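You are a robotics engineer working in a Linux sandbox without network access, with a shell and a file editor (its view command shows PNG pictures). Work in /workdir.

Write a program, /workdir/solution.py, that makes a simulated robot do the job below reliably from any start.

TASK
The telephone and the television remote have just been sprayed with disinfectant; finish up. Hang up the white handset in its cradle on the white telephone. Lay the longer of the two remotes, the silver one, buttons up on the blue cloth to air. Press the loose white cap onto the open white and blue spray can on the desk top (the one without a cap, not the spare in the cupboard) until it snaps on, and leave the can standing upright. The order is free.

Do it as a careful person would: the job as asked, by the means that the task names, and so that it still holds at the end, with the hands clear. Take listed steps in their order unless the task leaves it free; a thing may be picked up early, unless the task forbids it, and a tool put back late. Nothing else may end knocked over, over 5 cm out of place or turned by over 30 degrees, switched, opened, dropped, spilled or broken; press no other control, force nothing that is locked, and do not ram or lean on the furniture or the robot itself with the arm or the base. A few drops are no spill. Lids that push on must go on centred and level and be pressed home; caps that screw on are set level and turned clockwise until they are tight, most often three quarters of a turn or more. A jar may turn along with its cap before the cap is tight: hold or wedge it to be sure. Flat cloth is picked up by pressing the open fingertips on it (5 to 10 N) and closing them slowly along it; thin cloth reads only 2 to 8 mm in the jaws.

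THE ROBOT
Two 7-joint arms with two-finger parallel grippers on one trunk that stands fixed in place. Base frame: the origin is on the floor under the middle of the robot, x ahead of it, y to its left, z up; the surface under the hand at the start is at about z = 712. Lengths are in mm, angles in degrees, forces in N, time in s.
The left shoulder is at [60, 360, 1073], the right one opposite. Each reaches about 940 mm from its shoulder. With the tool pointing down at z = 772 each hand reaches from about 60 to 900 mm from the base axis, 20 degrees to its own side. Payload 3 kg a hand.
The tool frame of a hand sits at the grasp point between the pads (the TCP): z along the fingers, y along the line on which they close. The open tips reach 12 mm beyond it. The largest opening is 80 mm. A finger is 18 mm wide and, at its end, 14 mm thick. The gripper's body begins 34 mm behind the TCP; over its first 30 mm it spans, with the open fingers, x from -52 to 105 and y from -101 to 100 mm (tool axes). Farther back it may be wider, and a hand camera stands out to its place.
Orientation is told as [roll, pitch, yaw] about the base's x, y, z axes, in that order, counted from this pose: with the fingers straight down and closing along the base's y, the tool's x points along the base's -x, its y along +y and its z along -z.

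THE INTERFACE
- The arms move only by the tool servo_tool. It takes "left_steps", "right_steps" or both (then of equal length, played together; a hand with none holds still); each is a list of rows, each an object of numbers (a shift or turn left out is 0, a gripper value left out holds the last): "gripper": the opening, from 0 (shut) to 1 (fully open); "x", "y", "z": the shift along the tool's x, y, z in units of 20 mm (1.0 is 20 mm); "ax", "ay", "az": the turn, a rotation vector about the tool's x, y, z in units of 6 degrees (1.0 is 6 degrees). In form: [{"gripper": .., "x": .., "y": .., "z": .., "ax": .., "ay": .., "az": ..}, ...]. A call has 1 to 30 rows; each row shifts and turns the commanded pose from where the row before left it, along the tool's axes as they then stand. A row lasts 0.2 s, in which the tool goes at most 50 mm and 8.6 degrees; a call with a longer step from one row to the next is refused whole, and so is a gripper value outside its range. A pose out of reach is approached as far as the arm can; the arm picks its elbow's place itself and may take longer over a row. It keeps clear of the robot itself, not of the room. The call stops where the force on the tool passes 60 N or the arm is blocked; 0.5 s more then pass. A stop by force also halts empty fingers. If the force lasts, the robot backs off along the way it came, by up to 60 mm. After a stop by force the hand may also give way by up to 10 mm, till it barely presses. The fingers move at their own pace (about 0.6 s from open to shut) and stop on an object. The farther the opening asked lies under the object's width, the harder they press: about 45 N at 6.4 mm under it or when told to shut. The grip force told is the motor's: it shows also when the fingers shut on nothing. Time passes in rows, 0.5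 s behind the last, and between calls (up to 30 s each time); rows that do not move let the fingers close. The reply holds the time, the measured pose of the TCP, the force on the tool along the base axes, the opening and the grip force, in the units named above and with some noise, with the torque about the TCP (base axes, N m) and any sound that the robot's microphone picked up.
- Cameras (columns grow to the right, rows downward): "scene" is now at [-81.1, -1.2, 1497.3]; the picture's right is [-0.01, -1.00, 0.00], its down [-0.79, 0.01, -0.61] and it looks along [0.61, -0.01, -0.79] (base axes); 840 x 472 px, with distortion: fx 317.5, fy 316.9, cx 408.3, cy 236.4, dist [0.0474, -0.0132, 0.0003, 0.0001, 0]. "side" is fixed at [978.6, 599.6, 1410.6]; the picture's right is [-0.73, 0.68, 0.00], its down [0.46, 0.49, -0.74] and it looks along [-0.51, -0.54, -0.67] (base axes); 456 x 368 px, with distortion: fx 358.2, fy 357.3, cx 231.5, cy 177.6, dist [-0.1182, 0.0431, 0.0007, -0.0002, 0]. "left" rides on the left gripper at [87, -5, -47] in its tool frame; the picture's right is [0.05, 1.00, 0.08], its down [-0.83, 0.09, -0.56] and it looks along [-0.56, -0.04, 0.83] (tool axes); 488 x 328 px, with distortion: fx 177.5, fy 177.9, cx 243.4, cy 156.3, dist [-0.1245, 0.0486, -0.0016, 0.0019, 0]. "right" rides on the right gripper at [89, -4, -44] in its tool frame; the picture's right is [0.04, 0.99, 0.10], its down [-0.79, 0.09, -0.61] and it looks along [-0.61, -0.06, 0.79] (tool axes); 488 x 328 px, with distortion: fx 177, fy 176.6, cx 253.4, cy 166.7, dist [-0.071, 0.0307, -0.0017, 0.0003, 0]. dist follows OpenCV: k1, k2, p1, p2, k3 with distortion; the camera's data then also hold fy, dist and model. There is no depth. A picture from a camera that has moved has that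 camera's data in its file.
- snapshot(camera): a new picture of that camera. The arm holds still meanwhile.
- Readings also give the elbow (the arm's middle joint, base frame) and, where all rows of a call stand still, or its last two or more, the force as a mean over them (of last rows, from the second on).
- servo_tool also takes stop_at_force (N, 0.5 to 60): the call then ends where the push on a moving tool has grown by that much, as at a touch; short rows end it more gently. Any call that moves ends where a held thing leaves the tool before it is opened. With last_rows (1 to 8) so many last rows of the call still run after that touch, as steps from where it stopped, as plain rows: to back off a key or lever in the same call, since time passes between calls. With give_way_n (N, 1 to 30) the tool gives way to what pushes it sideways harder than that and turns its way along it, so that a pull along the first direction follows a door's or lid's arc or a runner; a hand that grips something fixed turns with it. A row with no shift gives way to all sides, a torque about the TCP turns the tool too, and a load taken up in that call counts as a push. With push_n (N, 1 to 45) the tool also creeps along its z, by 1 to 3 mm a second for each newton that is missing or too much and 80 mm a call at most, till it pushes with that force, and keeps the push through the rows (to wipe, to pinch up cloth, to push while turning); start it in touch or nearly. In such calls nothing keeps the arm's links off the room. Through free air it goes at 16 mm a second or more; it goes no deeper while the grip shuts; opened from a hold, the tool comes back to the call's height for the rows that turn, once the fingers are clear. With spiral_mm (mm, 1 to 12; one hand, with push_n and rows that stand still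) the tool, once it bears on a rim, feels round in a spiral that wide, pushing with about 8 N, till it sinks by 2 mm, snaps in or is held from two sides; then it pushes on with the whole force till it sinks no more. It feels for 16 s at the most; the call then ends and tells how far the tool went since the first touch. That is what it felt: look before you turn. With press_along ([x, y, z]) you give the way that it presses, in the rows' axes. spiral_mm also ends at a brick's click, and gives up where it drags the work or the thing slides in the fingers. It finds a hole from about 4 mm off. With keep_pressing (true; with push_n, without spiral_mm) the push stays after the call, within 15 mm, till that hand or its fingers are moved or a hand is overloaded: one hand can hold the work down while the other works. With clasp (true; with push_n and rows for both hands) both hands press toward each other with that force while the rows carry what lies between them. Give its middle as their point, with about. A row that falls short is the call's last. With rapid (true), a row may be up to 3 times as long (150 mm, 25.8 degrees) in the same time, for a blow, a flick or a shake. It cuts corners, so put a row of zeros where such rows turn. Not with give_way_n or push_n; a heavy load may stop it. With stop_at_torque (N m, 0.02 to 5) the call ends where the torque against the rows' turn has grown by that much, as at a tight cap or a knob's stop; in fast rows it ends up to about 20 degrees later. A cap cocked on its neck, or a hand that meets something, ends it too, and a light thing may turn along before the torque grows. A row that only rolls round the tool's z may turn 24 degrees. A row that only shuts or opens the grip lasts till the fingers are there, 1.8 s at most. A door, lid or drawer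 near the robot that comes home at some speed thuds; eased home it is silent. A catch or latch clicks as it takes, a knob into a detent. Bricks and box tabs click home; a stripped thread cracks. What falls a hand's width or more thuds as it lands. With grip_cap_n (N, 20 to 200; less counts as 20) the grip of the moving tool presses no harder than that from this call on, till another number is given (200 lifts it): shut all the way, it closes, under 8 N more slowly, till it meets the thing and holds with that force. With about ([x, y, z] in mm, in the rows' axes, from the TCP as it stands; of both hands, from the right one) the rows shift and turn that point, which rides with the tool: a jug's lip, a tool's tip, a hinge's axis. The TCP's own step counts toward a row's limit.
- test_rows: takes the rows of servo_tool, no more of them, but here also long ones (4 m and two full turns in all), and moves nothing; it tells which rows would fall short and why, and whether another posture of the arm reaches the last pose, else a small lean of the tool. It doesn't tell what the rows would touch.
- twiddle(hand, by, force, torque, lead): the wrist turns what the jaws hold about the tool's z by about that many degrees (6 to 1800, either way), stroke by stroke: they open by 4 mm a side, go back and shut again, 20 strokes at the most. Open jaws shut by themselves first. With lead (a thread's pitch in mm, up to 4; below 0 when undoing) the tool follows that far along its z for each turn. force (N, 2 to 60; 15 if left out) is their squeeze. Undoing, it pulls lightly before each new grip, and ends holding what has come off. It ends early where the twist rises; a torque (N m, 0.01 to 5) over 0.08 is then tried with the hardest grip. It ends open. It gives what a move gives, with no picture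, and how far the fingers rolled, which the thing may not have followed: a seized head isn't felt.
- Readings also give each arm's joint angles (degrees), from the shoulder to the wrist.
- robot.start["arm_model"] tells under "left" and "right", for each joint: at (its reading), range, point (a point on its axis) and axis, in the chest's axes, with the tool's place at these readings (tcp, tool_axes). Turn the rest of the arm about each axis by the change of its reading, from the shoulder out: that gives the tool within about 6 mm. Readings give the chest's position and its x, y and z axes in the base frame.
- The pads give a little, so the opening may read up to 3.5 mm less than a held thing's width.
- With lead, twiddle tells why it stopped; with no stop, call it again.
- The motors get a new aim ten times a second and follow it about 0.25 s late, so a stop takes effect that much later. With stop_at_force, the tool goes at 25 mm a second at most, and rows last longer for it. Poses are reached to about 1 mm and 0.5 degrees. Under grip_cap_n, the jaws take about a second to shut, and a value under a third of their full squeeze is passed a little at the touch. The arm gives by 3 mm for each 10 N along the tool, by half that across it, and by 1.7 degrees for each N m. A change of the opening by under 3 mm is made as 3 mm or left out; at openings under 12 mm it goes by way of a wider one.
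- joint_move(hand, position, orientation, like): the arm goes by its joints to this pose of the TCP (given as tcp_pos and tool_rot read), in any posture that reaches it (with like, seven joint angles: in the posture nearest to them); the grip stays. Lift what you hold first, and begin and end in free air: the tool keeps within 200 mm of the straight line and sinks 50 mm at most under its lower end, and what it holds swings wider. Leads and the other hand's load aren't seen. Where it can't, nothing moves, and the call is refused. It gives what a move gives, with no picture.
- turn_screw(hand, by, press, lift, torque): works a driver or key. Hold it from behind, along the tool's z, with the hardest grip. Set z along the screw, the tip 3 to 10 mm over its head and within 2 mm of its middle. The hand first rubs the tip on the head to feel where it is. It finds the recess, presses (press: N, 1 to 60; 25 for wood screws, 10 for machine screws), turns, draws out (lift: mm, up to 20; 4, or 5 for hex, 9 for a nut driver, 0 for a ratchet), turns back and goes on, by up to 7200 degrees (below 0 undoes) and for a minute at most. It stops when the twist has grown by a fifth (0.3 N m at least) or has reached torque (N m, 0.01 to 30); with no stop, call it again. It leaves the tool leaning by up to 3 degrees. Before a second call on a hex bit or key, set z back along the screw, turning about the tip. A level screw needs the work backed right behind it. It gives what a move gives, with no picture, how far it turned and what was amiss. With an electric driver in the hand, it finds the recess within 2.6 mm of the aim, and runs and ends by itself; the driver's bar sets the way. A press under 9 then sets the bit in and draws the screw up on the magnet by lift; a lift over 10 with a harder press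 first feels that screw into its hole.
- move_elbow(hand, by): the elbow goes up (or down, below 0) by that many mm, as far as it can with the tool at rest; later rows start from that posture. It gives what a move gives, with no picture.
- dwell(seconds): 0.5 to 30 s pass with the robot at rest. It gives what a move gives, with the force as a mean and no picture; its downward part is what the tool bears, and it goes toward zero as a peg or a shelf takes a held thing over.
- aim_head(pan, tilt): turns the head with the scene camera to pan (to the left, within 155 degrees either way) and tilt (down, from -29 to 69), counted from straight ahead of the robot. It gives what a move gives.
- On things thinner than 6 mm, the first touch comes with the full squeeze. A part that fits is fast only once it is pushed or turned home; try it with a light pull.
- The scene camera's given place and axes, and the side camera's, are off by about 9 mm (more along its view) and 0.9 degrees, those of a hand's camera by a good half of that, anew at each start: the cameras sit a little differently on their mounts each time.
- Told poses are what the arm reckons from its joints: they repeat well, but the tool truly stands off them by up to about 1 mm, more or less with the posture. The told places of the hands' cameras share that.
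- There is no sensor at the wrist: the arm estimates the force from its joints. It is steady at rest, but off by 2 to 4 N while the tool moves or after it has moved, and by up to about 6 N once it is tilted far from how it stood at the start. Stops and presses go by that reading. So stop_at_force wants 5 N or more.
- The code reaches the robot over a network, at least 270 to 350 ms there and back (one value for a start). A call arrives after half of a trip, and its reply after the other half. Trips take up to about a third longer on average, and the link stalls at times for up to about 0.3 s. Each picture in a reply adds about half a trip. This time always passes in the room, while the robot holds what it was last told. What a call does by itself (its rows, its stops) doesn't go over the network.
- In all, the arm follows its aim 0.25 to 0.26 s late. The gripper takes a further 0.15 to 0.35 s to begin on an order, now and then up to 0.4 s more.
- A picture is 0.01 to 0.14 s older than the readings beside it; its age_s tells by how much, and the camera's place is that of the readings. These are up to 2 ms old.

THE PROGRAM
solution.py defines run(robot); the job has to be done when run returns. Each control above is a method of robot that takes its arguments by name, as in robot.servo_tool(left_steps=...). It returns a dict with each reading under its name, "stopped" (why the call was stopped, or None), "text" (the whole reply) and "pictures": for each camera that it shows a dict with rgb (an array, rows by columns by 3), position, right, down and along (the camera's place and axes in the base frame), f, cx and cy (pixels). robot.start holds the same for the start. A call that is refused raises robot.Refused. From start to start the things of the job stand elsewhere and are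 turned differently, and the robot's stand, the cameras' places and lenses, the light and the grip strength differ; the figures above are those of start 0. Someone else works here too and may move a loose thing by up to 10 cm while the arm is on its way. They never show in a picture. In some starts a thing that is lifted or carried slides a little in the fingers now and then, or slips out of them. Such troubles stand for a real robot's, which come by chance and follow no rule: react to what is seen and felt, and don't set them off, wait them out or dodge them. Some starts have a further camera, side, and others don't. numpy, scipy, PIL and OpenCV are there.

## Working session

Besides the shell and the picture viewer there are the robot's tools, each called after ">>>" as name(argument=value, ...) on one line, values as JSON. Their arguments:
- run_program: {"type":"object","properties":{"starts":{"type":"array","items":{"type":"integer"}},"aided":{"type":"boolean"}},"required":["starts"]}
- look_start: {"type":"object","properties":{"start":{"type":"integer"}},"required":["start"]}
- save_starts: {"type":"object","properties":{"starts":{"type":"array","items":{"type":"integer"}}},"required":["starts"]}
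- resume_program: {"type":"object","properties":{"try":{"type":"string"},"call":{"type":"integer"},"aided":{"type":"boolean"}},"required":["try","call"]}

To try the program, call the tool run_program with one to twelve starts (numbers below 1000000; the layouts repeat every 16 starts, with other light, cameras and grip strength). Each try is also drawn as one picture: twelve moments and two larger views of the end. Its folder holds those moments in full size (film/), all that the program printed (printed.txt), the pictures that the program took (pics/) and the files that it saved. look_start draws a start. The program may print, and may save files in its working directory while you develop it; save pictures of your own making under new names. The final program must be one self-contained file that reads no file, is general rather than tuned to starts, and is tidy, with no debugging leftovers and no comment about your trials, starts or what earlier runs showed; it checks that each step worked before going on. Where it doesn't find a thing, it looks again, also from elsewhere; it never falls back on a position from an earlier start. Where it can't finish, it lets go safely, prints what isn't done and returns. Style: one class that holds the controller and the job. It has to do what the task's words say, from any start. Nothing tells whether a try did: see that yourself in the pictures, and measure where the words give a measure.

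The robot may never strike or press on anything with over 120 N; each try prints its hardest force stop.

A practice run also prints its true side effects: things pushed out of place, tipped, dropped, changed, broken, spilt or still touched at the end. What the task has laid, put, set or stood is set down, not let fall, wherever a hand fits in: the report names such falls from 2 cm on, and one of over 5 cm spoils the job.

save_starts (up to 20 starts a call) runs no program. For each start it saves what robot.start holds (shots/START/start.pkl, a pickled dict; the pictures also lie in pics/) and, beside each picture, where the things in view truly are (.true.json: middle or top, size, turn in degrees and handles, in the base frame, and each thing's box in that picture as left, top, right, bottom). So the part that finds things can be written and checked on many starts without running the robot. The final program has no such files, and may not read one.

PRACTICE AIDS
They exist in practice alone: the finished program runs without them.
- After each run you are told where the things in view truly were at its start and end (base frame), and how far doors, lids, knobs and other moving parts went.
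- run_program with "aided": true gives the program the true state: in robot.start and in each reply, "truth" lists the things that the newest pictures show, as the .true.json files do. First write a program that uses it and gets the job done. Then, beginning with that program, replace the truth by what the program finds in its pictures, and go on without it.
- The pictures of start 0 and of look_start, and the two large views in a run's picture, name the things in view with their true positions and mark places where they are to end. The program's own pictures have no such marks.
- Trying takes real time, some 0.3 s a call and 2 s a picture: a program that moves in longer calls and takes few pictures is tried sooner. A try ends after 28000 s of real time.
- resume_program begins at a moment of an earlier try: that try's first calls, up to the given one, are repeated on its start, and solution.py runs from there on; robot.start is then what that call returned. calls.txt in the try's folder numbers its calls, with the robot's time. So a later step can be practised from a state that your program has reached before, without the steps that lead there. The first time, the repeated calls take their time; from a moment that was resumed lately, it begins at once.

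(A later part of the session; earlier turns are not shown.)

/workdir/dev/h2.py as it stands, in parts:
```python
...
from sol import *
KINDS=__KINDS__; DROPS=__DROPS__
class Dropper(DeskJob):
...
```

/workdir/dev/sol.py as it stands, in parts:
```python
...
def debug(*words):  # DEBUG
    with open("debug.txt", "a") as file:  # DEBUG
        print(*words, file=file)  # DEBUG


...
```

>>> run_program(starts=[128,129,130,132,133,134,138,135,137,140])

```text
start 128: the program ran to its end; ended at 453 s after 222 calls; force stops 0; side effects: none; picture: runs/020_start128/film.png
truly, at the start (base frame, mm): telephone handset middle [573.0, 95.0, 733.0], turned -55.0 degrees; telephone cradle top [665.0, 323.0, 744.0], turned -91.0 degrees; television remote middle [349.0, -193.0, 723.0], turned 175.0 degrees; blue screen cloth middle [379.0, 176.0, 715.0], its own corners [[455.0, 250.0, 716.0], [309.0, 251.0, 715.0], [307.0, 107.0, 715.0], [451.0, 105.0, 715.0]], 100% lying open; disinfectant spray can middle [635.0, -61.0, 792.0], turned -64.0 degrees; disinfectant spray button middle [635.0, -61.0, 881.0], slid to -0.0 (shut 0.0, open 2.0); green fogger cap middle [439.0, 17.0, 838.0], turned -122.0 degrees; telephone redial key middle [615.0, 261.0, 746.0], slid to -0.0 (shut 0.0, open 2.0); telephone flash key middle [615.0, 231.0, 746.0], slid to -0.0 (shut 0.0, open 2.0); telephone number zero key middle [642.0, 245.0, 746.0], slid to -0.0 (shut 0.0, open 2.0); telephone star key middle [642.0, 265.0, 746.0], slid to -0.0 (shut 0.0, open 2.0); telephone hash key middle [641.0, 226.0, 746.0], slid to -0.0 (shut 0.0, open 2.0); telephone number eight key middle [661.0, 245.0, 746.0], slid to -0.0 (shut 0.0, open 2.0); telephone number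 seven key middle [661.0, 265.0, 746.0], slid to -0.0 (shut 0.0, open 2.0); telephone number nine key middle [660.0, 226.0, 746.0], slid to -0.0 (shut 0.0, open 2.0); telephone number five key middle [680.0, 245.0, 746.0], slid to -0.0 (shut 0.0, open 2.0)
truly, at the end (base frame, mm): telephone handset middle [663.0, 323.0, 765.0], turned -91.0 degrees; telephone cradle top [665.0, 323.0, 744.0], turned -91.0 degrees; television remote middle [376.0, 173.0, 728.0], turned 135.0 degrees; blue screen cloth middle [379.0, 176.0, 715.0], its own corners [[451.0, 253.0, 715.0], [309.0, 251.0, 714.0], [307.0, 107.0, 715.0], [452.0, 106.0, 714.0]], 99% lying open; disinfectant spray can middle [635.0, -61.0, 792.0], turned -64.0 degrees; black cleaner cap middle [424.0, -405.0, 869.0], turned 174.0 degrees; stereo power button middle [489.0, 694.0, 797.0], slid to -0.0 (shut 0.0, open 2.0); stereo source button middle [519.0, 693.0, 797.0], slid to -0.0 (shut 0.0, open 2.0); stereo tuning knob middle [505.0, 748.0, 807.0], turned to 0.0 degrees (shut 0.0, open 270.0); black screen cleaner can middle [424.0, -405.0, 785.0], turned 174.0 degrees; second binder clip lever middle [458.0, -614.0, 733.0], turned to -0.0 degrees (shut 0.0, open 38.0); black dish middle [477.0, -614.0, 733.0], turned 179.0 degrees; binder clip middle [458.0, -609.0, 725.0], turned 5.0 degrees; first binder clip lever middle [497.0, -614.0, 733.0], turned to -0.0 degrees (shut 0.0, open 38.0)
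truly, parts that move: disinfectant spray button slides from 0 (shut) to 2 (open) mm: -0 at the start, -0 to -0 on the way, -0 at the end; telephone redial key slides from 0 (shut) to 2 (open) mm: -0 at the start, -0 to -0 on the way, -0 at the end; telephone flash key slides from 0 (shut) to 2 (open) mm: -0 at the start, -0 to -0 on the way, -0 at the end; telephone number zero key slides from 0 (shut) to 2 (open) mm: -0 at the start, -0 to -0 on the way, -0 at the end; telephone star key slides from 0 (shut) to 2 (open) mm: -0 at the start, -0 to -0 on the way, -0 at the end; telephone hash key slides from 0 (shut) to 2 (open) mm: -0 at the start, -0 to -0 on the way, -0 at the end; telephone number eight key slides from 0 (shut) to 2 (open) mm: -0 at the start, -0 to -0 on the way, -0 at the end; telephone number seven key slides from 0 (shut) to 2 (open) mm: -0 at the start, -0 to -0 on the way, -0 at the end
All done.

start 129: the program ran to its end; ended at 499 s after 244 calls; force stops 0; side effects: none; picture: runs/020_start129/film.png
truly, at the start (base frame, mm): telephone handset middle [644.0, 123.0, 708.0], turned 128.0 degrees; telephone cradle top [647.0, 380.0, 719.0], turned -86.0 degrees; television remote middle [390.0, -123.0, 698.0], turned -11.0 degrees; blue screen cloth middle [380.0, 214.0, 691.0], its own corners [[448.0, 292.0, 691.0], [305.0, 282.0, 690.0], [316.0, 140.0, 690.0], [456.0, 151.0, 690.0]], 100% lying open; disinfectant spray can middle [586.0, -31.0, 766.0], turned -129.0 degrees; disinfectant spray button middle [586.0, -31.0, 853.0], slid to -0.0 (shut 0.0, open 2.0); green fogger cap middle [459.0, 85.0, 811.0], turned -142.0 degrees; black cleaner cap middle [471.0, -349.0, 841.0], turned 179.0 degrees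; telephone redial key middle [603.0, 316.0, 721.0], slid to -0.0 (shut 0.0, open 2.0); telephone flash key middle [605.0, 286.0, 721.0], slid to -0.0 (shut 0.0, open 2.0); television remote volume up button middle [449.0, -124.0, 710.0], slid to -0.0 (shut 0.0, open 1.0); television remote channel up button middle [445.0, -144.0, 710.0], slid to -0.0 (shut 0.0, open 1.0); telephone star key middle [629.0, 322.0, 721.0], slid to -0.0 (shut 0.0, open 2.0); television remote volume down button middle [432.0, -121.0, 710.0], slid to -0.0 (shut 0.0, open 1.0); telephone number zero key middle [630.0, 303.0, 721.0], slid to -0.0 (shut 0.0, open 2.0); television remote channel down button middle [428.0, -141.0, 710.0], slid to -0.0 (shut 0.0, open 1.0)
truly, at the end (base frame, mm): telephone handset middle [646.0, 381.0, 740.0], turned -86.0 degrees; telephone cradle top [647.0, 380.0, 719.0], turned -86.0 degrees; television remote middle [380.0, 215.0, 703.0], turned -45.0 degrees; blue screen cloth middle [380.0, 214.0, 690.0], its own corners [[448.0, 292.0, 691.0], [305.0, 281.0, 690.0], [315.0, 141.0, 690.0], [457.0, 151.0, 690.0]], 100% lying open; disinfectant spray can middle [587.0, -28.0, 766.0], turned -130.0 degrees; stereo power button middle [445.0, 728.0, 771.0], slid to -0.0 (shut 0.0, open 2.0); black cleaner cap middle [471.0, -349.0, 841.0], turned 179.0 degrees; stereo source button middle [474.0, 730.0, 771.0], slid to -0.0 (shut 0.0, open 2.0); stereo tuning knob middle [456.0, 782.0, 780.0], turned to 0.0 degrees (shut 0.0, open 270.0)
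truly, parts that move: disinfectant spray button slides from 0 (shut) to 2 (open) mm: -0 at the start, -0 to -0 on the way, -0 at the end; telephone redial key slides from 0 (shut) to 2 (open) mm: -0 at the start, -0 to -0 on the way, -0 at the end; telephone flash key slides from 0 (shut) to 2 (open) mm: -0 at the start, -0 to -0 on the way, -0 at the end; television remote volume up button slides from 0 (shut) to 1 (open) mm: -0 at the start, -0 to -0 on the way, -0 at the end; television remote channel up button slides from 0 (shut) to 1 (open) mm: -0 at the start, -0 to -0 on the way, -0 at the end; telephone star key slides from 0 (shut) to 2 (open) mm: -0 at the start, -0 to -0 on the way, -0 at the end; television remote volume down button slides from 0 (shut) to 1 (open) mm: -0 at the start, -0 to -0 on the way, -0 at the end; telephone number zero key slides from 0 (shut) to 2 (open) mm: -0 at the start, -0 to -0 on the way, -0 at the end
All done.

start 130: the program ran to its end; ended at 538 s after 264 calls; force stops 0; side effects: none; picture: runs/020_start130/film.png
truly, at the start (base frame, mm): telephone handset middle [926.0, 153.0, 801.0], turned -14.0 degrees; telephone cradle top [692.0, 112.0, 811.0], turned -89.0 degrees; television remote middle [369.0, -447.0, 788.0], turned -159.0 degrees; blue screen cloth middle [385.0, -58.0, 779.0], its own corners [[465.0, 26.0, 780.0], [306.0, 22.0, 779.0], [309.0, -136.0, 779.0], [467.0, -133.0, 779.0]], 100% lying open; disinfectant spray can middle [722.0, -346.0, 863.0], turned -108.0 degrees; green fogger cap middle [448.0, -231.0, 913.0], turned -139.0 degrees; stereo tuning knob middle [503.0, 572.0, 880.0], turned to 0.0 degrees (shut 0.0, open 270.0); stereo power button middle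 [488.0, 512.0, 869.0], slid to -0.0 (shut 0.0, open 2.0); stereo source button middle [521.0, 513.0, 869.0], slid to -0.0 (shut 0.0, open 2.0); disinfectant spray button middle [722.0, -346.0, 960.0], slid to -0.0 (shut 0.0, open 3.0); green fogger can middle [448.0, -231.0, 844.0], turned -139.0 degrees; stereo disc lid middle [624.0, 527.0, 870.0], turned to -0.0 degrees (shut 0.0, open 100.0); music disc middle [624.0, 536.0, 860.0], turned -149.0 degrees; television remote last channel button middle [427.0, -425.0, 801.0], slid to -0.0 (shut 0.0, open 1.0); stereo remote back button middle [359.0, -324.0, 798.0], slid to -0.0 (shut 0.0, open 1.0); black cleaner cap middle [453.0, -691.0, 948.0], turned 176.0 degrees
truly, at the end (base frame, mm): telephone handset middle [691.0, 113.0, 834.0], turned -89.0 degrees; telephone cradle top [692.0, 112.0, 811.0], turned -89.0 degrees; television remote middle [395.0, -62.0, 793.0], turned 169.0 degrees; blue screen cloth middle [383.0, -56.0, 779.0], its own corners [[455.0, 31.0, 779.0], [304.0, 21.0, 779.0], [309.0, -135.0, 779.0], [468.0, -129.0, 779.0]], 99% lying open; disinfectant spray can middle [722.0, -346.0, 863.0], turned -107.0 degrees; black cleaner cap middle [453.0, -691.0, 948.0], turned 176.0 degrees; stereo tuning knob middle [503.0, 572.0, 880.0], turned to 0.0 degrees (shut 0.0, open 270.0); stereo power button middle [488.0, 512.0, 869.0], slid to -0.0 (shut 0.0, open 2.0); black screen cleaner can middle [453.0, -691.0, 855.0], turned 176.0 degrees; stereo source button middle [521.0, 513.0, 869.0], slid to -0.0 (shut 0.0, open 2.0); card case lid middle [455.0, -574.0, 787.0], turned to -0.0 degrees (shut 0.0, open 115.0); metal card case middle [456.0, -575.0, 781.0], turned -127.0 degrees;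 black memory stick middle [494.0, -674.0, 781.0], turned -177.0 degrees; stereo disc lid middle [624.0, 527.0, 870.0], turned to -0.0 degrees (shut 0.0, open 100.0); music disc middle [624.0, 536.0, 860.0], turned -149.0 degrees; stereo middle [626.0, 543.0, 940.0], turned 1.0 degrees
truly, parts that move: stereo tuning knob turns from 0 (shut) to 270 (open) degrees: 0 at the start, 0 to 0 on the way, 0 at the end; stereo power button slides from 0 (shut) to 2 (open) mm: -0 at the start, -0 to -0 on the way, -0 at the end; stereo source button slides from 0 (shut) to 2 (open) mm: -0 at the start, -0 to -0 on the way, -0 at the end; disinfectant spray button slides from 0 (shut) to 3 (open) mm: -0 at the start, -0 to -0 on the way, -0 at the end; stereo disc lid turns from 0 (shut) to 100 (open) degrees: -0 at the start, -0 to -0 on the way, -0 at the end; television remote last channel button slides from 0 (shut) to 1 (open) mm: -0 at the start, -0 to -0 on the way, -0 at the end; stereo remote back button slides from 0 (shut) to 1 (open) mm: -0 at the start, -0 to -0 on the way, -0 at the end; stereo remote next track button slides from 0 (shut) to 1 (open) mm: -0 at the start, -0 to -0 on the way, -0 at the end
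All done.

start 132: the program ran to its end; ended at 527 s after 257 calls; force stops 0; side effects: none; picture: runs/020_start132/film.png
truly, at the start (base frame, mm): telephone handset middle [877.0, -158.0, 815.0], turned -151.0 degrees; telephone cradle top [798.0, 206.0, 828.0], turned -85.0 degrees; television remote middle [479.0, -511.0, 804.0], turned 87.0 degrees; blue screen cloth middle [500.0, 15.0, 796.0], its own corners [[576.0, 104.0, 796.0], [416.0, 90.0, 795.0], [429.0, -69.0, 795.0], [588.0, -55.0, 795.0]], 100% lying open; disinfectant spray can middle [667.0, -313.0, 880.0], turned -82.0 degrees; disinfectant spray button middle [667.0, -313.0, 978.0], slid to -0.0 (shut 0.0, open 3.0); green fogger cap middle [579.0, -147.0, 931.0], turned -170.0 degrees; stereo remote play button middle [464.0, -238.0, 814.0], slid to -0.0 (shut 0.0, open 1.0); stereo remote back button middle [484.0, -241.0, 814.0], slid to -0.0 (shut 0.0, open 1.0); stereo remote power button middle [443.0, -223.0, 814.0], slid to -0.0 (shut 0.0, open 1.0); stereo remote stop button middle [467.0, -217.0, 814.0], slid to -0.0 (shut 0.0, open 1.0); stereo remote next track button middle [488.0, -221.0, 814.0], slid to -0.0 (shut 0.0, open 1.0); television remote volume up button middle [470.0, -445.0, 817.0], slid to -0.0 (shut 0.0, open 1.0); television remote channel up button middle [493.0, -447.0, 817.0], slid to -0.0 (shut 0.0, open 1.0); stereo remote middle [507.0, -234.0, 803.0], turned 170.0 degrees; television remote volume down button middle [469.0, -465.0, 817.0], slid to -0.0 (shut 0.0, open 1.0)
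truly, at the end (base frame, mm): telephone handset middle [797.0, 205.0, 851.0], turned -85.0 degrees; telephone cradle top [798.0, 206.0, 828.0], turned -85.0 degrees; television remote middle [505.0, 17.0, 810.0], turned 34.0 degrees; blue screen cloth middle [500.0, 15.0, 796.0], its own corners [[576.0, 104.0, 796.0], [415.0, 90.0, 795.0], [429.0, -68.0, 796.0], [588.0, -55.0, 795.0]], 100% lying open; disinfectant spray can middle [667.0, -313.0, 880.0], turned -82.0 degrees; black cleaner cap middle [612.0, -616.0, 965.0], turned 180.0 degrees; stereo power button middle [565.0, 594.0, 886.0], slid to -0.0 (shut 0.0, open 2.0); stereo tuning knob middle [577.0, 655.0, 897.0], turned to 0.0 degrees (shut 0.0, open 270.0); stereo source button middle [599.0, 597.0, 886.0], slid to -0.0 (shut 0.0, open 2.0); black screen cleaner can middle [612.0, -616.0, 872.0], turned 180.0 degrees
truly, parts that move: disinfectant spray button slides from 0 (shut) to 3 (open) mm: -0 at the start, -0 to -0 on the way, -0 at the end; stereo remote play button slides from 0 (shut) to 1 (open) mm: -0 at the start, -0 to -0 on the way, -0 at the end; stereo remote back button slides from 0 (shut) to 1 (open) mm: -0 at the start, -0 to -0 on the way, -0 at the end; stereo remote power button slides from 0 (shut) to 1 (open) mm: -0 at the start, -0 to -0 on the way, -0 at the end; stereo remote stop button slides from 0 (shut) to 1 (open) mm: -0 at the start, -0 to -0 on the way, -0 at the end; stereo remote next track button slides from 0 (shut) to 1 (open) mm: -0 at the start, -0 to -0 on the way, -0 at the end; television remote volume up button slides from 0 (shut) to 1 (open) mm: -0 at the start, -0 to -0 on the way, -0 at the end; television remote channel up button slides from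 0 (shut) to 1 (open) mm: -0 at the start, -0 to -0 on the way, -0 at the end
All done.

start 133: the program ran to its end; ended at 454 s after 221 calls; force stops 0; side effects: none; picture: runs/020_start133/film.png
truly, at the start (base frame, mm): telephone handset middle [493.0, 81.0, 720.0], turned 10.0 degrees; telephone cradle top [618.0, 307.0, 731.0], turned -85.0 degrees; television remote middle [348.0, -214.0, 710.0], turned -178.0 degrees; blue screen cloth middle [351.0, 135.0, 703.0], its own corners [[419.0, 215.0, 703.0], [275.0, 203.0, 702.0], [288.0, 60.0, 702.0], [430.0, 73.0, 702.0]], 100% lying open; disinfectant spray can middle [660.0, -12.0, 778.0], turned -111.0 degrees; black cleaner cap middle [451.0, -431.0, 854.0], turned 180.0 degrees; disinfectant spray button middle [660.0, -12.0, 866.0], slid to -0.0 (shut 0.0, open 2.0); telephone number seven key middle [620.0, 249.0, 732.0], slid to -0.0 (shut 0.0, open 2.0); telephone number four key middle [639.0, 251.0, 732.0], slid to -0.0 (shut 0.0, open 2.0); telephone star key middle [601.0, 248.0, 732.0], slid to -0.0 (shut 0.0, open 2.0); telephone number one key middle [657.0, 252.0, 732.0], slid to -0.0 (shut 0.0, open 2.0); order sheet middle [591.0, -323.0, 699.0], its own corners [[676.0, -181.0, 699.0], [475.0, -205.0, 699.0], [506.0, -464.0, 699.0], [707.0, -440.0, 699.0]], 100% lying open; hook switch middle [684.0, 312.0, 732.0], slid to -0.0 (shut 0.0, open 5.0); telephone number eight key middle [622.0, 230.0, 732.0], slid to -0.0 (shut 0.0, open 2.0); telephone redial key middle [576.0, 241.0, 732.0], slid to -0.0 (shut 0.0, open 2.0); telephone number five key middle [640.0, 232.0, 732.0], slid to -0.0 (shut 0.0, open 2.0)
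truly, at the end (base frame, mm): telephone handset middle [616.0, 307.0, 752.0], turned -85.0 degrees; telephone cradle top [618.0, 307.0, 731.0], turned -85.0 degrees; television remote middle [353.0, 136.0, 715.0], turned 142.0 degrees; blue screen cloth middle [351.0, 136.0, 702.0], its own corners [[416.0, 220.0, 703.0], [274.0, 202.0, 702.0], [288.0, 61.0, 702.0], [431.0, 75.0, 702.0]], 100% lying open; disinfectant spray can middle [661.0, -13.0, 778.0], turned -111.0 degrees; black cleaner cap middle [451.0, -431.0, 854.0], turned 180.0 degrees; stereo power button middle [410.0, 655.0, 783.0], slid to -0.0 (shut 0.0, open 2.0); stereo tuning knob middle [420.0, 709.0, 793.0], turned to 0.0 degrees (shut 0.0, open 270.0); stereo source button middle [440.0, 657.0, 783.0], slid to -0.0 (shut 0.0, open 2.0); stereo disc lid middle [532.0, 676.0, 784.0], turned to -0.0 degrees (shut 0.0, open 100.0); music disc middle [531.0, 684.0, 775.0], turned -145.0 degrees; black screen cleaner can middle [451.0, -431.0, 771.0], turned 180.0 degrees
truly, parts that move: disinfectant spray button slides from 0 (shut) to 2 (open) mm: -0 at the start, -0 to -0 on the way, -0 at the end; telephone number seven key slides from 0 (shut) to 2 (open) mm: -0 at the start, -0 to -0 on the way, -0 at the end; telephone number four key slides from 0 (shut) to 2 (open) mm: -0 at the start, -0 to -0 on the way, -0 at the end; telephone star key slides from 0 (shut) to 2 (open) mm: -0 at the start, -0 to -0 on the way, -0 at the end; telephone number one key slides from 0 (shut) to 2 (open) mm: -0 at the start, -0 to -0 on the way, -0 at the end; hook switch slides from 0 (shut) to 5 (open) mm: -0 at the start, -0 to 4.7 on the way, 4.7 at the end; telephone number eight key slides from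 0 (shut) to 2 (open) mm: -0 at the start, -0 to -0 on the way, -0 at the end; telephone redial key slides from 0 (shut) to 2 (open) mm: -0 at the start, -0 to -0 on the way, -0 at the end
All done.

start 134: the program ran to its end; ended at 481 s after 228 calls; force stops 0; side effects: none; picture: runs/020_start134/film.png
truly, at the start (base frame, mm): telephone handset middle [815.0, 65.0, 804.0], turned -119.0 degrees; telephone cradle top [906.0, 279.0, 817.0], turned -92.0 degrees; television remote middle [562.0, -265.0, 793.0], turned -170.0 degrees; blue screen cloth middle [588.0, 122.0, 785.0], its own corners [[672.0, 203.0, 783.0], [513.0, 207.0, 784.0], [509.0, 47.0, 784.0], [668.0, 43.0, 784.0]], 99% lying open; disinfectant spray can middle [898.0, -63.0, 869.0], turned 120.0 degrees; green fogger cap middle [653.0, -51.0, 919.0], turned -178.0 degrees; television remote number three button middle [540.0, -255.0, 806.0], slid to -0.0 (shut 0.0, open 1.0); television remote number six button middle [560.0, -251.0, 806.0], slid to -0.0 (shut 0.0, open 1.0); television remote channel down button middle [516.0, -262.0, 806.0], slid to -0.0 (shut 0.0, open 1.0); television remote number nine button middle [579.0, -247.0, 806.0], slid to -0.0 (shut 0.0, open 1.0); television remote number two button middle [543.0, -269.0, 806.0], slid to -0.0 (shut 0.0, open 1.0); stereo remote back button middle [547.0, -151.0, 803.0], slid to -0.0 (shut 0.0, open 1.0); television remote number five button middle [562.0, -265.0, 806.0], slid to -0.0 (shut 0.0, open 1.0); stereo remote play button middle [526.0, -149.0, 803.0], slid to -0.0 (shut 0.0, open 1.0); television remote channel up button middle [497.0, -265.0, 806.0], slid to -0.0 (shut 0.0, open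 1.0); television remote number one button middle [545.0, -283.0, 806.0], slid to -0.0 (shut 0.0, open 1.0)
truly, at the end (base frame, mm): telephone handset middle [903.0, 279.0, 840.0], turned -92.0 degrees; telephone cradle top [906.0, 279.0, 817.0], turned -92.0 degrees; television remote middle [585.0, 119.0, 798.0], turned -165.0 degrees; blue screen cloth middle [588.0, 122.0, 784.0], its own corners [[670.0, 194.0, 785.0], [513.0, 206.0, 784.0], [509.0, 48.0, 785.0], [667.0, 44.0, 784.0]], 98% lying open; disinfectant spray can middle [899.0, -62.0, 869.0], turned 120.0 degrees; black cleaner cap middle [629.0, -518.0, 954.0], turned 173.0 degrees; black screen cleaner can middle [629.0, -518.0, 861.0], turned 173.0 degrees; keyboard tick key middle [375.0, -683.0, 711.0], slid to -0.0 (shut 0.0, open 4.0)
truly, parts that move: television remote number three button slides from 0 (shut) to 1 (open) mm: -0 at the start, -0 to -0 on the way, -0 at the end; television remote number six button slides from 0 (shut) to 1 (open) mm: -0 at the start, -0 to -0 on the way, -0 at the end; television remote channel down button slides from 0 (shut) to 1 (open) mm: -0 at the start, -0 to -0 on the way, -0 at the end; television remote number nine button slides from 0 (shut) to 1 (open) mm: -0 at the start, -0 to -0 on the way, -0 at the end; television remote number two button slides from 0 (shut) to 1 (open) mm: -0 at the start, -0 to -0 on the way, -0 at the end; stereo remote back button slides from 0 (shut) to 1 (open) mm: -0 at the start, -0 to -0 on the way, -0 at the end; television remote number five button slides from 0 (shut) to 1 (open) mm: -0 at the start, -0 to -0 on the way, -0 at the end; stereo remote play button slides from 0 (shut) to 1 (open) mm: -0 at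 the start, -0 to -0 on the way, -0 at the end
All done.

start 138: the program ran to its end; ended at 437 s after 217 calls; force stops 0; side effects: none; picture: runs/020_start138/film.png
truly, at the start (base frame, mm): telephone handset middle [659.0, 146.0, 748.0], turned -61.0 degrees; telephone cradle top [667.0, 357.0, 759.0], turned -88.0 degrees; television remote middle [368.0, -198.0, 738.0], turned 177.0 degrees; blue screen cloth middle [381.0, 192.0, 730.0], its own corners [[455.0, 272.0, 730.0], [306.0, 266.0, 729.0], [312.0, 118.0, 729.0], [459.0, 123.0, 729.0]], 100% lying open; disinfectant spray can middle [623.0, -30.0, 808.0], turned -158.0 degrees; disinfectant spray button middle [623.0, -30.0, 899.0], slid to -0.0 (shut 0.0, open 2.0); green fogger cap middle [438.0, 43.0, 855.0], turned -117.0 degrees; green fogger can middle [438.0, 43.0, 790.0], turned -117.0 degrees; black cleaner cap middle [456.0, -400.0, 887.0], turned 177.0 degrees; television remote last channel button middle [426.0, -201.0, 750.0], slid to -0.0 (shut 0.0, open 1.0); order sheet middle [607.0, -295.0, 727.0], its own corners [[702.0, -152.0, 727.0], [493.0, -166.0, 727.0], [511.0, -437.0, 727.0], [720.0, -423.0, 727.0]], 100% lying open; television remote number zero button middle [405.0, -200.0, 750.0], slid to -0.0 (shut 0.0, open 1.0); television remote number nine button middle [387.0, -186.0, 750.0], slid to -0.0 (shut 0.0, open 1.0); television remote number eight button middle [386.0, -199.0, 750.0], slid to -0.0 (shut 0.0, open 1.0); telephone flash key middle [620.0, 260.0, 761.0], slid to -0.0 (shut 0.0, open 2.0); telephone redial key middle [619.0, 291.0, 761.0], slid to -0.0 (shut 0.0, open 2.0)
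truly, at the end (base frame, mm): telephone handset middle [666.0, 357.0, 781.0], turned -88.0 degrees; telephone cradle top [667.0, 357.0, 759.0], turned -88.0 degrees; television remote middle [383.0, 194.0, 742.0], turned 135.0 degrees; blue screen cloth middle [381.0, 192.0, 730.0], its own corners [[454.0, 273.0, 729.0], [305.0, 266.0, 729.0], [311.0, 118.0, 729.0], [460.0, 124.0, 729.0]], 100% lying open; disinfectant spray can middle [625.0, -31.0, 808.0], turned -158.0 degrees; black cleaner cap middle [456.0, -400.0, 887.0], turned 177.0 degrees; stereo power button middle [468.0, 728.0, 814.0], slid to -0.0 (shut 0.0, open 2.0); stereo source button middle [499.0, 729.0, 814.0], slid to -0.0 (shut 0.0, open 2.0); stereo tuning knob middle [482.0, 783.0, 824.0], turned to 0.0 degrees (shut 0.0, open 270.0); black screen cleaner can middle [456.0, -400.0, 801.0], turned 177.0 degrees; second binder clip lever middle [502.0, -613.0, 750.0], turned to -0.0 degrees (shut 0.0, open 38.0)
truly, parts that move: disinfectant spray button slides from 0 (shut) to 2 (open) mm: -0 at the start, -0 to -0 on the way, -0 at the end; television remote last channel button slides from 0 (shut) to 1 (open) mm: -0 at the start, -0 to -0 on the way, -0 at the end; television remote number zero button slides from 0 (shut) to 1 (open) mm: -0 at the start, -0 to -0 on the way, -0 at the end; television remote number nine button slides from 0 (shut) to 1 (open) mm: -0 at the start, -0 to -0 on the way, -0 at the end; television remote number eight button slides from 0 (shut) to 1 (open) mm: -0 at the start, -0 to -0 on the way, -0 at the end; telephone flash key slides from 0 (shut) to 2 (open) mm: -0 at the start, -0 to -0 on the way, -0 at the end; telephone redial key slides from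 0 (shut) to 2 (open) mm: -0 at the start, -0 to -0 on the way, -0 at the end; television remote number seven button slides from 0 (shut) to 1 (open) mm: -0 at the start, -0 to -0 on the way, -0 at the end
All done.

start 135: the program ran to its end; ended at 541 s after 261 calls; force stops 0; side effects: none; picture: runs/020_start135/film.png
truly, at the start (base frame, mm): telephone handset middle [743.0, -84.0, 805.0], turned -35.0 degrees; telephone cradle top [768.0, 200.0, 817.0], turned -88.0 degrees; television remote middle [442.0, -341.0, 794.0], turned -156.0 degrees; blue screen cloth middle [462.0, 23.0, 786.0], its own corners [[542.0, 108.0, 786.0], [381.0, 101.0, 785.0], [388.0, -57.0, 785.0], [546.0, -51.0, 785.0]], 100% lying open; disinfectant spray can middle [796.0, -264.0, 869.0], turned -69.0 degrees; green fogger cap middle [548.0, -131.0, 920.0], turned 171.0 degrees; television remote number zero button middle [478.0, -325.0, 807.0], slid to -0.0 (shut 0.0, open 1.0); television remote number eight button middle [460.0, -333.0, 807.0], slid to -0.0 (shut 0.0, open 1.0); television remote number seven button middle [466.0, -346.0, 807.0], slid to -0.0 (shut 0.0, open 1.0); television remote number nine button middle [454.0, -320.0, 807.0], slid to -0.0 (shut 0.0, open 1.0); stereo power button middle [554.0, 597.0, 875.0], slid to -0.0 (shut 0.0, open 2.0); television remote number five button middle [442.0, -341.0, 807.0], slid to -0.0 (shut 0.0, open 1.0); television remote number four button middle [448.0, -354.0, 807.0], slid to -0.0 (shut 0.0, open 1.0); television remote last channel button middle [499.0, -316.0, 807.0], slid to -0.0 (shut 0.0, open 1.0); television remote number six button middle [436.0, -328.0, 807.0],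 slid to -0.0 (shut 0.0, open 1.0); television remote number two button middle [424.0, -349.0, 807.0], slid to -0.0 (shut 0.0, open 1.0)
truly, at the end (base frame, mm): telephone handset middle [768.0, 199.0, 840.0], turned -88.0 degrees; telephone cradle top [768.0, 200.0, 817.0], turned -88.0 degrees; television remote middle [451.0, 25.0, 799.0], turned -123.0 degrees; blue screen cloth middle [450.0, 31.0, 785.0], its own corners [[513.0, 131.0, 785.0], [357.0, 96.0, 785.0], [388.0, -63.0, 785.0], [545.0, -27.0, 785.0]], 100% lying open; disinfectant spray can middle [797.0, -263.0, 869.0], turned -69.0 degrees; black cleaner cap middle [544.0, -612.0, 954.0], turned 177.0 degrees; stereo power button middle [554.0, 597.0, 875.0], slid to -0.0 (shut 0.0, open 2.0); stereo tuning knob middle [569.0, 657.0, 886.0], turned to 0.0 degrees (shut 0.0, open 270.0); black screen cleaner can middle [544.0, -612.0, 862.0], turned 177.0 degrees; stereo source button middle [588.0, 598.0, 875.0], slid to -0.0 (shut 0.0, open 2.0); card case lid middle [544.0, -495.0, 793.0], turned to -0.0 degrees (shut 0.0, open 115.0); metal card case middle [544.0, -496.0, 787.0], turned -126.0 degrees; black memory stick middle [585.0, -594.0, 787.0], turned -176.0 degrees
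truly, parts that move: television remote number zero button slides from 0 (shut) to 1 (open) mm: -0 at the start, -0 to -0 on the way, -0 at the end; television remote number eight button slides from 0 (shut) to 1 (open) mm: -0 at the start, -0 to -0 on the way, -0 at the end; television remote number seven button slides from 0 (shut) to 1 (open) mm: -0 at the start, -0 to -0 on the way, -0 at the end; television remote number nine button slides from 0 (shut) to 1 (open) mm: -0 at the start, -0 to -0 on the way, -0 at the end; stereo power button slides from 0 (shut) to 2 (open) mm: -0 at the start, -0 to -0 on the way, -0 at the end; television remote number five button slides from 0 (shut) to 1 (open) mm: -0 at the start, -0 to -0 on the way, -0 at the end; television remote number four button slides from 0 (shut) to 1 (open) mm: -0 at the start, -0 to -0 on the way, -0 at the end; television remote last channel button slides from 0 (shut) to 1 (open) mm: -0 at the start, -0 to -0 on the way, -0 at the end
All done.

start 137: the program ran to its end; ended at 549 s after 266 calls; force stops 0; side effects: none; picture: runs/020_start137/film.png
truly, at the start (base frame, mm): telephone handset middle [810.0, -53.0, 792.0], turned 134.0 degrees; telephone cradle top [868.0, 236.0, 805.0], turned -93.0 degrees; television remote middle [511.0, -287.0, 781.0], turned -1.0 degrees; blue screen cloth middle [553.0, 87.0, 773.0], its own corners [[638.0, 164.0, 773.0], [480.0, 171.0, 773.0], [473.0, 15.0, 773.0], [630.0, 8.0, 772.0]], 100% lying open; disinfectant spray can middle [920.0, -298.0, 856.0], turned 90.0 degrees; black cleaner cap middle [582.0, -544.0, 940.0], turned 172.0 degrees; television remote last channel button middle [449.0, -286.0, 794.0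], slid to -0.0 (shut 0.0, open 1.0); television remote number one button middle [531.0, -273.0, 794.0], slid to -0.0 (shut 0.0, open 1.0); television remote channel down button middle [555.0, -299.0, 794.0], slid to -0.0 (shut 0.0, open 1.0); television remote volume down button middle [556.0, -276.0, 794.0], slid to -0.0 (shut 0.0, open 1.0); television remote channel up button middle [575.0, -299.0, 794.0], slid to -0.0 (shut 0.0, open 1.0); television remote volume up button middle [575.0, -276.0, 794.0], slid to -0.0 (shut 0.0, open 1.0); green fogger cap middle [604.0, -83.0, 906.0], turned 166.0 degrees; television remote mute button middle [599.0, -300.0, 794.0], slid to -0.0 (shut 0.0, open 1.0); television remote power button middle [600.0, -276.0, 794.0], slid to -0.0 (shut 0.0, open 1.0); stereo remote back button middle [504.0, -175.0, 791.0], slid to -0.0 (shut 0.0, open 1.0)
truly, at the end (base frame, mm): telephone handset middle [869.0, 236.0, 827.0], turned -93.0 degrees; telephone cradle top [868.0, 236.0, 805.0], turned -93.0 degrees; television remote middle [560.0, 90.0, 787.0], turned 43.0 degrees; blue screen cloth middle [553.0, 87.0, 773.0], its own corners [[638.0, 164.0, 772.0], [480.0, 171.0, 773.0], [473.0, 15.0, 773.0], [630.0, 8.0, 772.0]], 100% lying open; disinfectant spray can middle [919.0, -296.0, 856.0], turned 89.0 degrees; black cleaner cap middle [582.0, -544.0, 940.0], turned 172.0 degrees; black screen cleaner can middle [582.0, -544.0, 848.0], turned 172.0 degrees
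truly, parts that move: television remote last channel button slides from 0 (shut) to 1 (open) mm: -0 at the start, -0 to -0 on the way, -0 at the end; television remote number one button slides from 0 (shut) to 1 (open) mm: -0 at the start, -0 to -0 on the way, -0 at the end; television remote channel down button slides from 0 (shut) to 1 (open) mm: -0 at the start, -0 to -0 on the way, -0 at the end; television remote volume down button slides from 0 (shut) to 1 (open) mm: -0 at the start, -0 to -0 on the way, -0 at the end; television remote channel up button slides from 0 (shut) to 1 (open) mm: -0 at the start, -0 to -0 on the way, -0 at the end; television remote volume up button slides from 0 (shut) to 1 (open) mm: -0 at the start, -0 to -0 on the way, -0 at the end; television remote mute button slides from 0 (shut) to 1 (open) mm: -0 at the start, -0 to -0 on the way, -0 at the end; television remote power button slides from 0 (shut) to 1 (open) mm: -0 at the start, -0 to -0 on the way, -0 at the end
All done.

start 140: the program ran to its end; ended at 793 s after 384 calls; force stops 0; side effects: none; picture: runs/020_start140/film.png
truly, at the start (base frame, mm): telephone handset middle [844.0, 89.0, 799.0], turned 128.0 degrees; telephone cradle top [944.0, 336.0, 812.0], turned -95.0 degrees; television remote middle [555.0, -198.0, 788.0], turned 180.0 degrees; blue screen cloth middle [619.0, 196.0, 780.0], its own corners [[709.0, 271.0, 780.0], [548.0, 284.0, 779.0], [536.0, 125.0, 779.0], [694.0, 113.0, 779.0]], 100% lying open; disinfectant spray can middle [892.0, -122.0, 864.0], turned 79.0 degrees; green fogger cap middle [669.0, 25.0, 915.0], turned -147.0 degrees; black cleaner cap middle [626.0, -445.0, 949.0], turned 170.0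 degrees; television remote channel down button middle [510.0, -186.0, 801.0], slid to -0.0 (shut 0.0, open 1.0); television remote number six button middle [555.0, -183.0, 801.0], slid to -0.0 (shut 0.0, open 1.0); television remote volume down button middle [510.0, -209.0, 801.0], slid to -0.0 (shut 0.0, open 1.0); television remote channel up button middle [491.0, -186.0, 801.0], slid to -0.0 (shut 0.0, open 1.0); television remote volume up button middle [490.0, -209.0, 801.0], slid to -0.0 (shut 0.0, open 1.0); television remote number nine button middle [575.0, -183.0, 801.0], slid to -0.0 (shut 0.0, open 1.0); television remote number eight button middle [575.0, -198.0, 801.0], slid to -0.0 (shut 0.0, open 1.0); television remote mute button middle [466.0, -185.0, 801.0], slid to -0.0 (shut 0.0, open 1.0); television remote power button middle [465.0, -210.0, 801.0], slid to -0.0 (shut 0.0, open 1.0)
truly, at the end (base frame, mm): telephone handset middle [942.0, 337.0, 835.0], turned -95.0 degrees; telephone cradle top [944.0, 336.0, 812.0], turned -95.0 degrees; television remote middle [617.0, 194.0, 794.0], turned -169.0 degrees; blue screen cloth middle [619.0, 196.0, 780.0], its own corners [[707.0, 272.0, 780.0], [548.0, 283.0, 779.0], [536.0, 125.0, 780.0], [694.0, 113.0, 779.0]], 100% lying open; disinfectant spray can middle [892.0, -122.0, 864.0], turned 79.0 degrees; black cleaner cap middle [626.0, -445.0, 949.0], turned 170.0 degrees; keyboard tick key middle [363.0, -597.0, 707.0], slid to -0.0 (shut 0.0, open 4.0); keyboard one key middle [361.0, -617.0, 707.0], slid to -0.0 (shut 0.0, open 4.0); keyboard tab key middle [343.0, -599.0, 705.0], slid to -0.0 (shut 0.0, open 4.0); keyboard esc key middle [389.0, -600.0, 708.0], slid to -0.0 (shut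 0.0, open 4.0); keyboard q key middle [340.0, -624.0, 705.0], slid to -0.0 (shut 0.0, open 4.0); keyboard two key middle [358.0, -636.0, 707.0], slid to -0.0 (shut 0.0, open 4.0); keyboard caps key middle [323.0, -599.0, 704.0], slid to -0.0 (shut 0.0, open 4.0); keyboard f one key middle [384.0, -640.0, 708.0], slid to -0.0 (shut 0.0, open 4.0); keyboard w key middle [337.0, -644.0, 705.0], slid to -0.0 (shut 0.0, open 4.0); keyboard a key middle [319.0, -626.0, 704.0], slid to -0.0 (shut 0.0, open 4.0)
truly, parts that move: television remote channel down button slides from 0 (shut) to 1 (open) mm: -0 at the start, -0 to -0 on the way, -0 at the end; television remote number six button slides from 0 (shut) to 1 (open) mm: -0 at the start, -0 to -0 on the way, -0 at the end; television remote volume down button slides from 0 (shut) to 1 (open) mm: -0 at the start, -0 to -0 on the way, -0 at the end; television remote channel up button slides from 0 (shut) to 1 (open) mm: -0 at the start, -0 to -0 on the way, -0 at the end; television remote volume up button slides from 0 (shut) to 1 (open) mm: -0 at the start, -0 to -0 on the way, -0 at the end; television remote number nine button slides from 0 (shut) to 1 (open) mm: -0 at the start, -0 to -0 on the way, -0 at the end; television remote number eight button slides from 0 (shut) to 1 (open) mm: -0 at the start, -0 to -0 on the way, -0 at the end; television remote mute button slides from 0 (shut) to 1 (open) mm: -0 at the start, -0 to -0 on the way, -0 at the end
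Trouble: the handset slipped out of the fingers
Trouble: the cap slipped out of the fingers
All done.
```

```bash
cd /workdir && cat > dev/sum.sh <<'E'
#!/bin/sh
# sum.sh runprefix : short account of each try
for d in /workdir/runs/$1_start*; do echo "== $(basename $d)"; grep -h "^plan\|^heard\|^TROUBLE\|^missed\|^met early\|^slip off\|^press more" $d/debug.txt | sed 's/  */ /g; s/\[ /[/g' | awk '/^plan/{print $1,$2,$3,$4,$5,$6,$7,$(NF-2);next}{print}' | tr '\n' ';' | cut -c1-900; echo; for k in handset cap remote; do grep "^in place.* $k " $d/debug.txt | tail -1 | sed 's/  */ /g; s/in place? //; s/{.*}//; s/None//' | tr '\n' '|'; done; echo; done
E
sh dev/sum.sh 020; ls runs/020_start140/film; python - <<'E'
import cv2
print(cv2.imread('/workdir/runs/020_start140/film.png').shape)
E
```

```text
== 020_start128
plan handset True left cost 5 at phone;heard 181.1 click;plan cap True left cost 12 at can;heard 294.5 snap;plan remote True left cost 0 at cloth;

215.3 handset [ 0.2 -0.4 0.5] 0.1  |328.5 cap [0.4 0.3 0. ] 0.6  |445.0 remote [-1.4 -0.3 -0.2] 0.5  True|
== 020_start129
plan handset True left cost 14 at phone;heard 237.2 click;plan cap True right cost 11 at can;heard 342.5 snap;plan remote True left cost 0 at cloth;

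273.2 handset [1.7 0.3 0.2] 0.2  |376.5 cap [-0.3 0.5 -0.4] 0.3  |491.5 remote [1.8 2.9 0.3] 0.9  True|
== 020_start130
plan handset True left slid cost 72 None;missed left 115.8 [-2.8 -2.6 3.3] [0.5 -0. -0. ] [928. 155. 1045.];missed left 148.7 [-4.8 -0.7 4.9] [-0.1 -0.8 -0.2] [809. 274. 878.];plan handset True left cost 7 at phone;heard 265.6 click;plan cap True right cost 11 at can;heard 380.1 snap;plan remote True right cost 1 at cloth;

299.6 handset [ 0.6 -0.1 0.7] 0.5  |417.1 cap [ 0.5 0.2 -1.2] 0.5  |530.6 remote [10.9 -3.2 -2. ] 0.6  True|
== 020_start132
plan handset True right slid cost 61 None;missed right 148.3 [-3.2 -0.3 5.3] [0.8 -0.5 0.3] [685. -16. 892.];plan handset True left cost 4 at phone;heard 266.6 click;plan cap True right cost 11 at can;heard 373.3 snap;plan remote True right cost 1 at cloth;

303.6 handset [ 0.9 -1. 0.4] 0.3  |404.6 cap [-0.1 0.1 0.5] 0.7  |517.8 remote [5.2 3.3 0.6] 0.7  True|
== 020_start133
plan handset True left cost 14 at phone;heard 180.8 click;plan cap True left cost 15 at can;heard 292.5 snap;plan remote True right cost 0 at cloth;

216.3 handset [-0.1 -0.3 0.3] 0.4  |326.6 cap [ 0.8 -0.2 0.1] 0.3  |442.7 remote [ 2.6 -1.4 1.4] 0.4  True|
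== 020_start134
plan handset True left cost 14 at phone;heard 192.2 click;plan cap True right cost 26 at can;heard 317.8 snap;plan remote True right cost 1 at cloth;missed right 439.9 [1. -0.7 4.4] [0. 0. 0.] [584. 119. 846.];

228.1 handset [-1.4 -0.8 0.3] 0.3  |350.7 cap [-0.7 -0. 0.6] 0.5  |472.9 remote [-5.2 -2.6 1.1] 0.6  True|
== 020_start135
plan handset True right slid cost 31 None;missed right 147.6 [2.1 1.1 5.5] [0. 0. 0.] [687. -23. 855.];plan handset True left cost 1 at phone;heard 269.1 click;plan cap True right cost 11 at can;heard 385.4 snap;plan remote True right cost 0 at cloth;missed right 502.5 [0.5 0.2 4.5] [-0.1 0.7 -0. ] [453. 28. 845.];

306.6 handset [ 0.8 -0.9 0.7] 0.3  |419.5 cap [0.3 0.3 0.5] 0.8  |533.1 remote [ 0.5 -4.3 0.5] 0.2  True|
== 020_start137
plan handset True right slid cost 61 None;plan handset True left cost 20 at phone;heard 268.3 click;plan cap True right cost 23 at can;heard 392.5 snap;missed right 399.3 [-2.2 0.5 3.8] [-0.3 -0.4 -0.2] [917. -295. 988.];plan remote True right cost 0 at cloth;

302.0 handset [ 2. -0.6 0.3] 0.2  |426.5 cap [ 0.4 0.4 -0.7] 0.2  |541.4 remote [6.4 4.2 0.2] 1.1  True|
== 020_start138
plan handset True left cost 3 at phone;heard 174.5 click;plan cap True left cost 12 at can;heard 277.8 snap;plan remote True left cost 0 at cloth;

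210.2 handset [1.4 0. 1.1] 0.6  |310.9 cap [ 0.6 0.1 -0.6] 0.3  |429.6 remote [-1.4 4. 0.1] 0.4  True|
== 020_start140
plan handset True left cost 123 at None;plan handset True left cost 18 at phone;TROUBLE 250.8 the handset slipped out of the fingers;plan handset True left cost 19 at phone;heard 411.2 click;plan cap True right cost 23 at can;heard 516.3 thud;TROUBLE 516.3 the cap slipped out of the fingers;plan cap True right cost 24 at can;heard 637.1 snap;missed right 643.9 [-1.7 0.4 3.8] [0.1 -0.4 0. ] [890. -122. 1002.];plan remote True left cost 1 at cloth;

445.7 handset [-0.8 0.8 0.1] 0.1  |670.8 cap [ 0.1 -0.2 -0.3] 0.6  |786.7 remote [-3. -0.7 1.4] 0.7  True|
00_0s.png
01_33s.png
02_71s.png
03_123s.png
04_170s.png
05_231s.png
06_308s.png
07_419s.png
08_554s.png
09_649s.png
10_718s.png
11_793s.png
(1000, 1280, 3)
```

View /workdir/runs/020_start135/film.png

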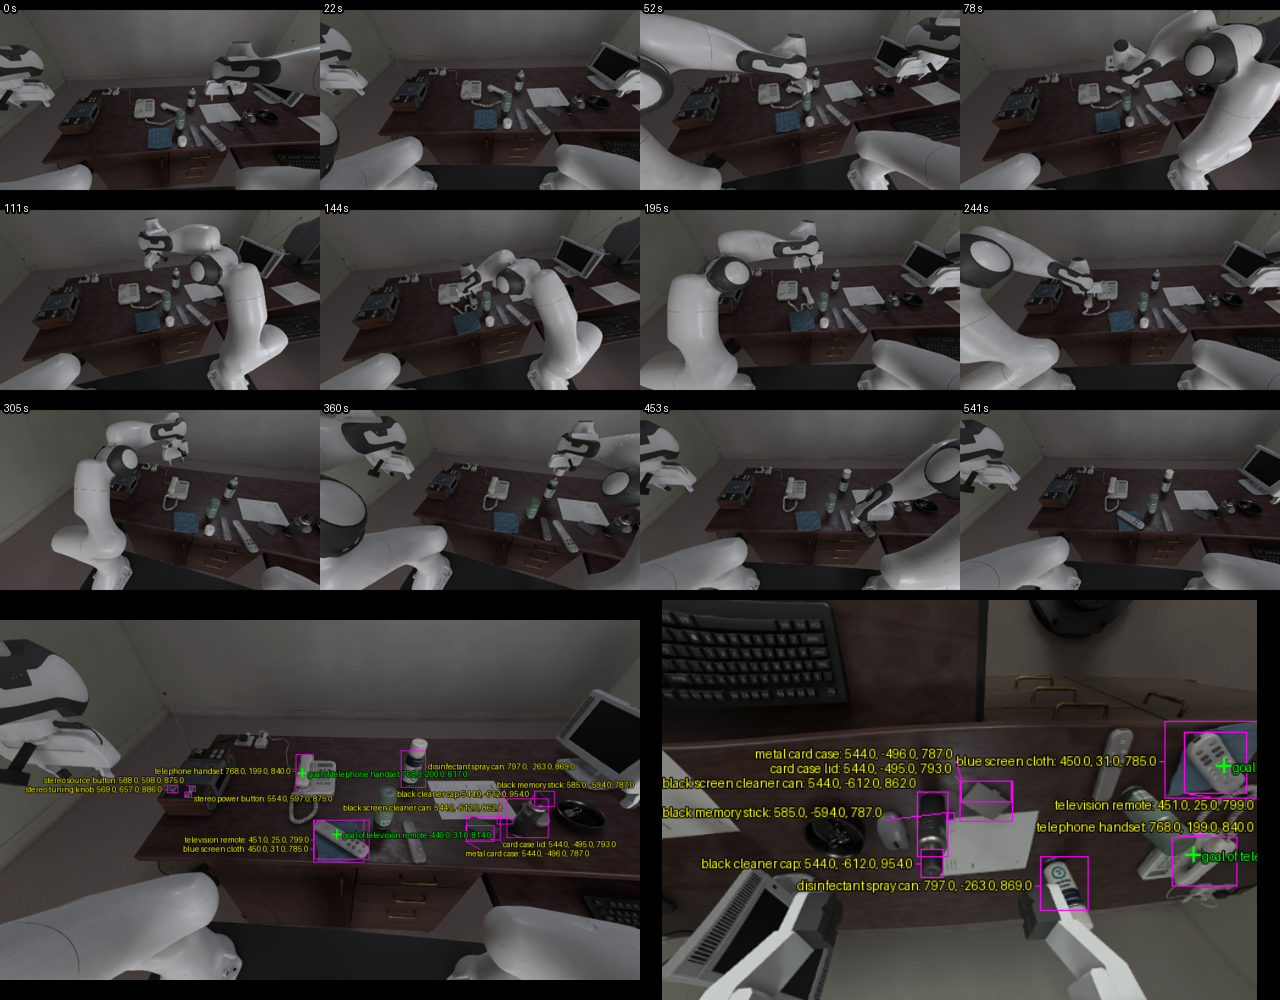

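```bash
cd /workdir && cp dev/sol.py dev/sol_v020.py && sed 's/__KINDS__/["handset","remote"]/; s/__DROPS__/2/' dev/h2.py > solution.py && grep -h "^find\|^take\|^carry\|TROUBLE" runs/020_start140/debug.txt | cut -c1-150
```

```text
find handset [([841.5, 88.5, 776.8], 0, 0.89, 0.87)]
find phone [([793.0, -395.6, 776.4], 0, 0.36, 0.69), ([940.2, 288.9, 777.2], 0, 0.71, 0.65)]
find cap [([563.5, 46.5, 776.7], 0, 0.84, 0.67), ([899.5, 133.8, 776.3], 0, 0.4, 0.56)]
find handset [([841.5, 88.5, 776.8], 0, 0.89, 0.91)]
find cap [([563.4, 46.5, 776.9], 0, 0.83, 0.7)]
find remote [([554.6, -196.7, 776.7], 0, 0.73, 0.67)]
find phone [([940.2, 288.9, 777.1], 0, 0.7, 0.8)]
find can [([891.7, -121.6, 777.0], 0, 0.76, 0.38)]
take handset 46.0 46.0 51.3 [-0.4  0.  -0.5]
carry 153.3 150 [-0.8, 0.3, -1.1]
take handset 43.5 43.0 51.0 [-0.3 -0.3  0. ]
TROUBLE 250.8 the handset slipped out of the fingers
find handset [([635.6, 400.4, 777.3], 0, 0.98, 0.94)]
take handset 43.5 43.0 51.2 [ 0.7 -0.2 -0.3]
carry 375.8 150 [1.5, 1.8, -0.8]
take cap 58.5 58.8 50.5 [ 0.4 -0.1  0.4]
carry 505.9 260 [-1.5, -0.6, -1.6]
TROUBLE 516.3 the cap slipped out of the fingers
find cap [([793.9, -120.0, 777.2], 0, 1.0, 0.83)]
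take cap 59.2 58.8 51.1 [0.  0.1 0.5]
carry 609.7 260 [-1.5, -2.3, -2.6]
take remote 51.0 51.1 51.1 [0.3 0.5 0.3]
carry 730.9 200 [1.0, -1.2, -0.3]
```

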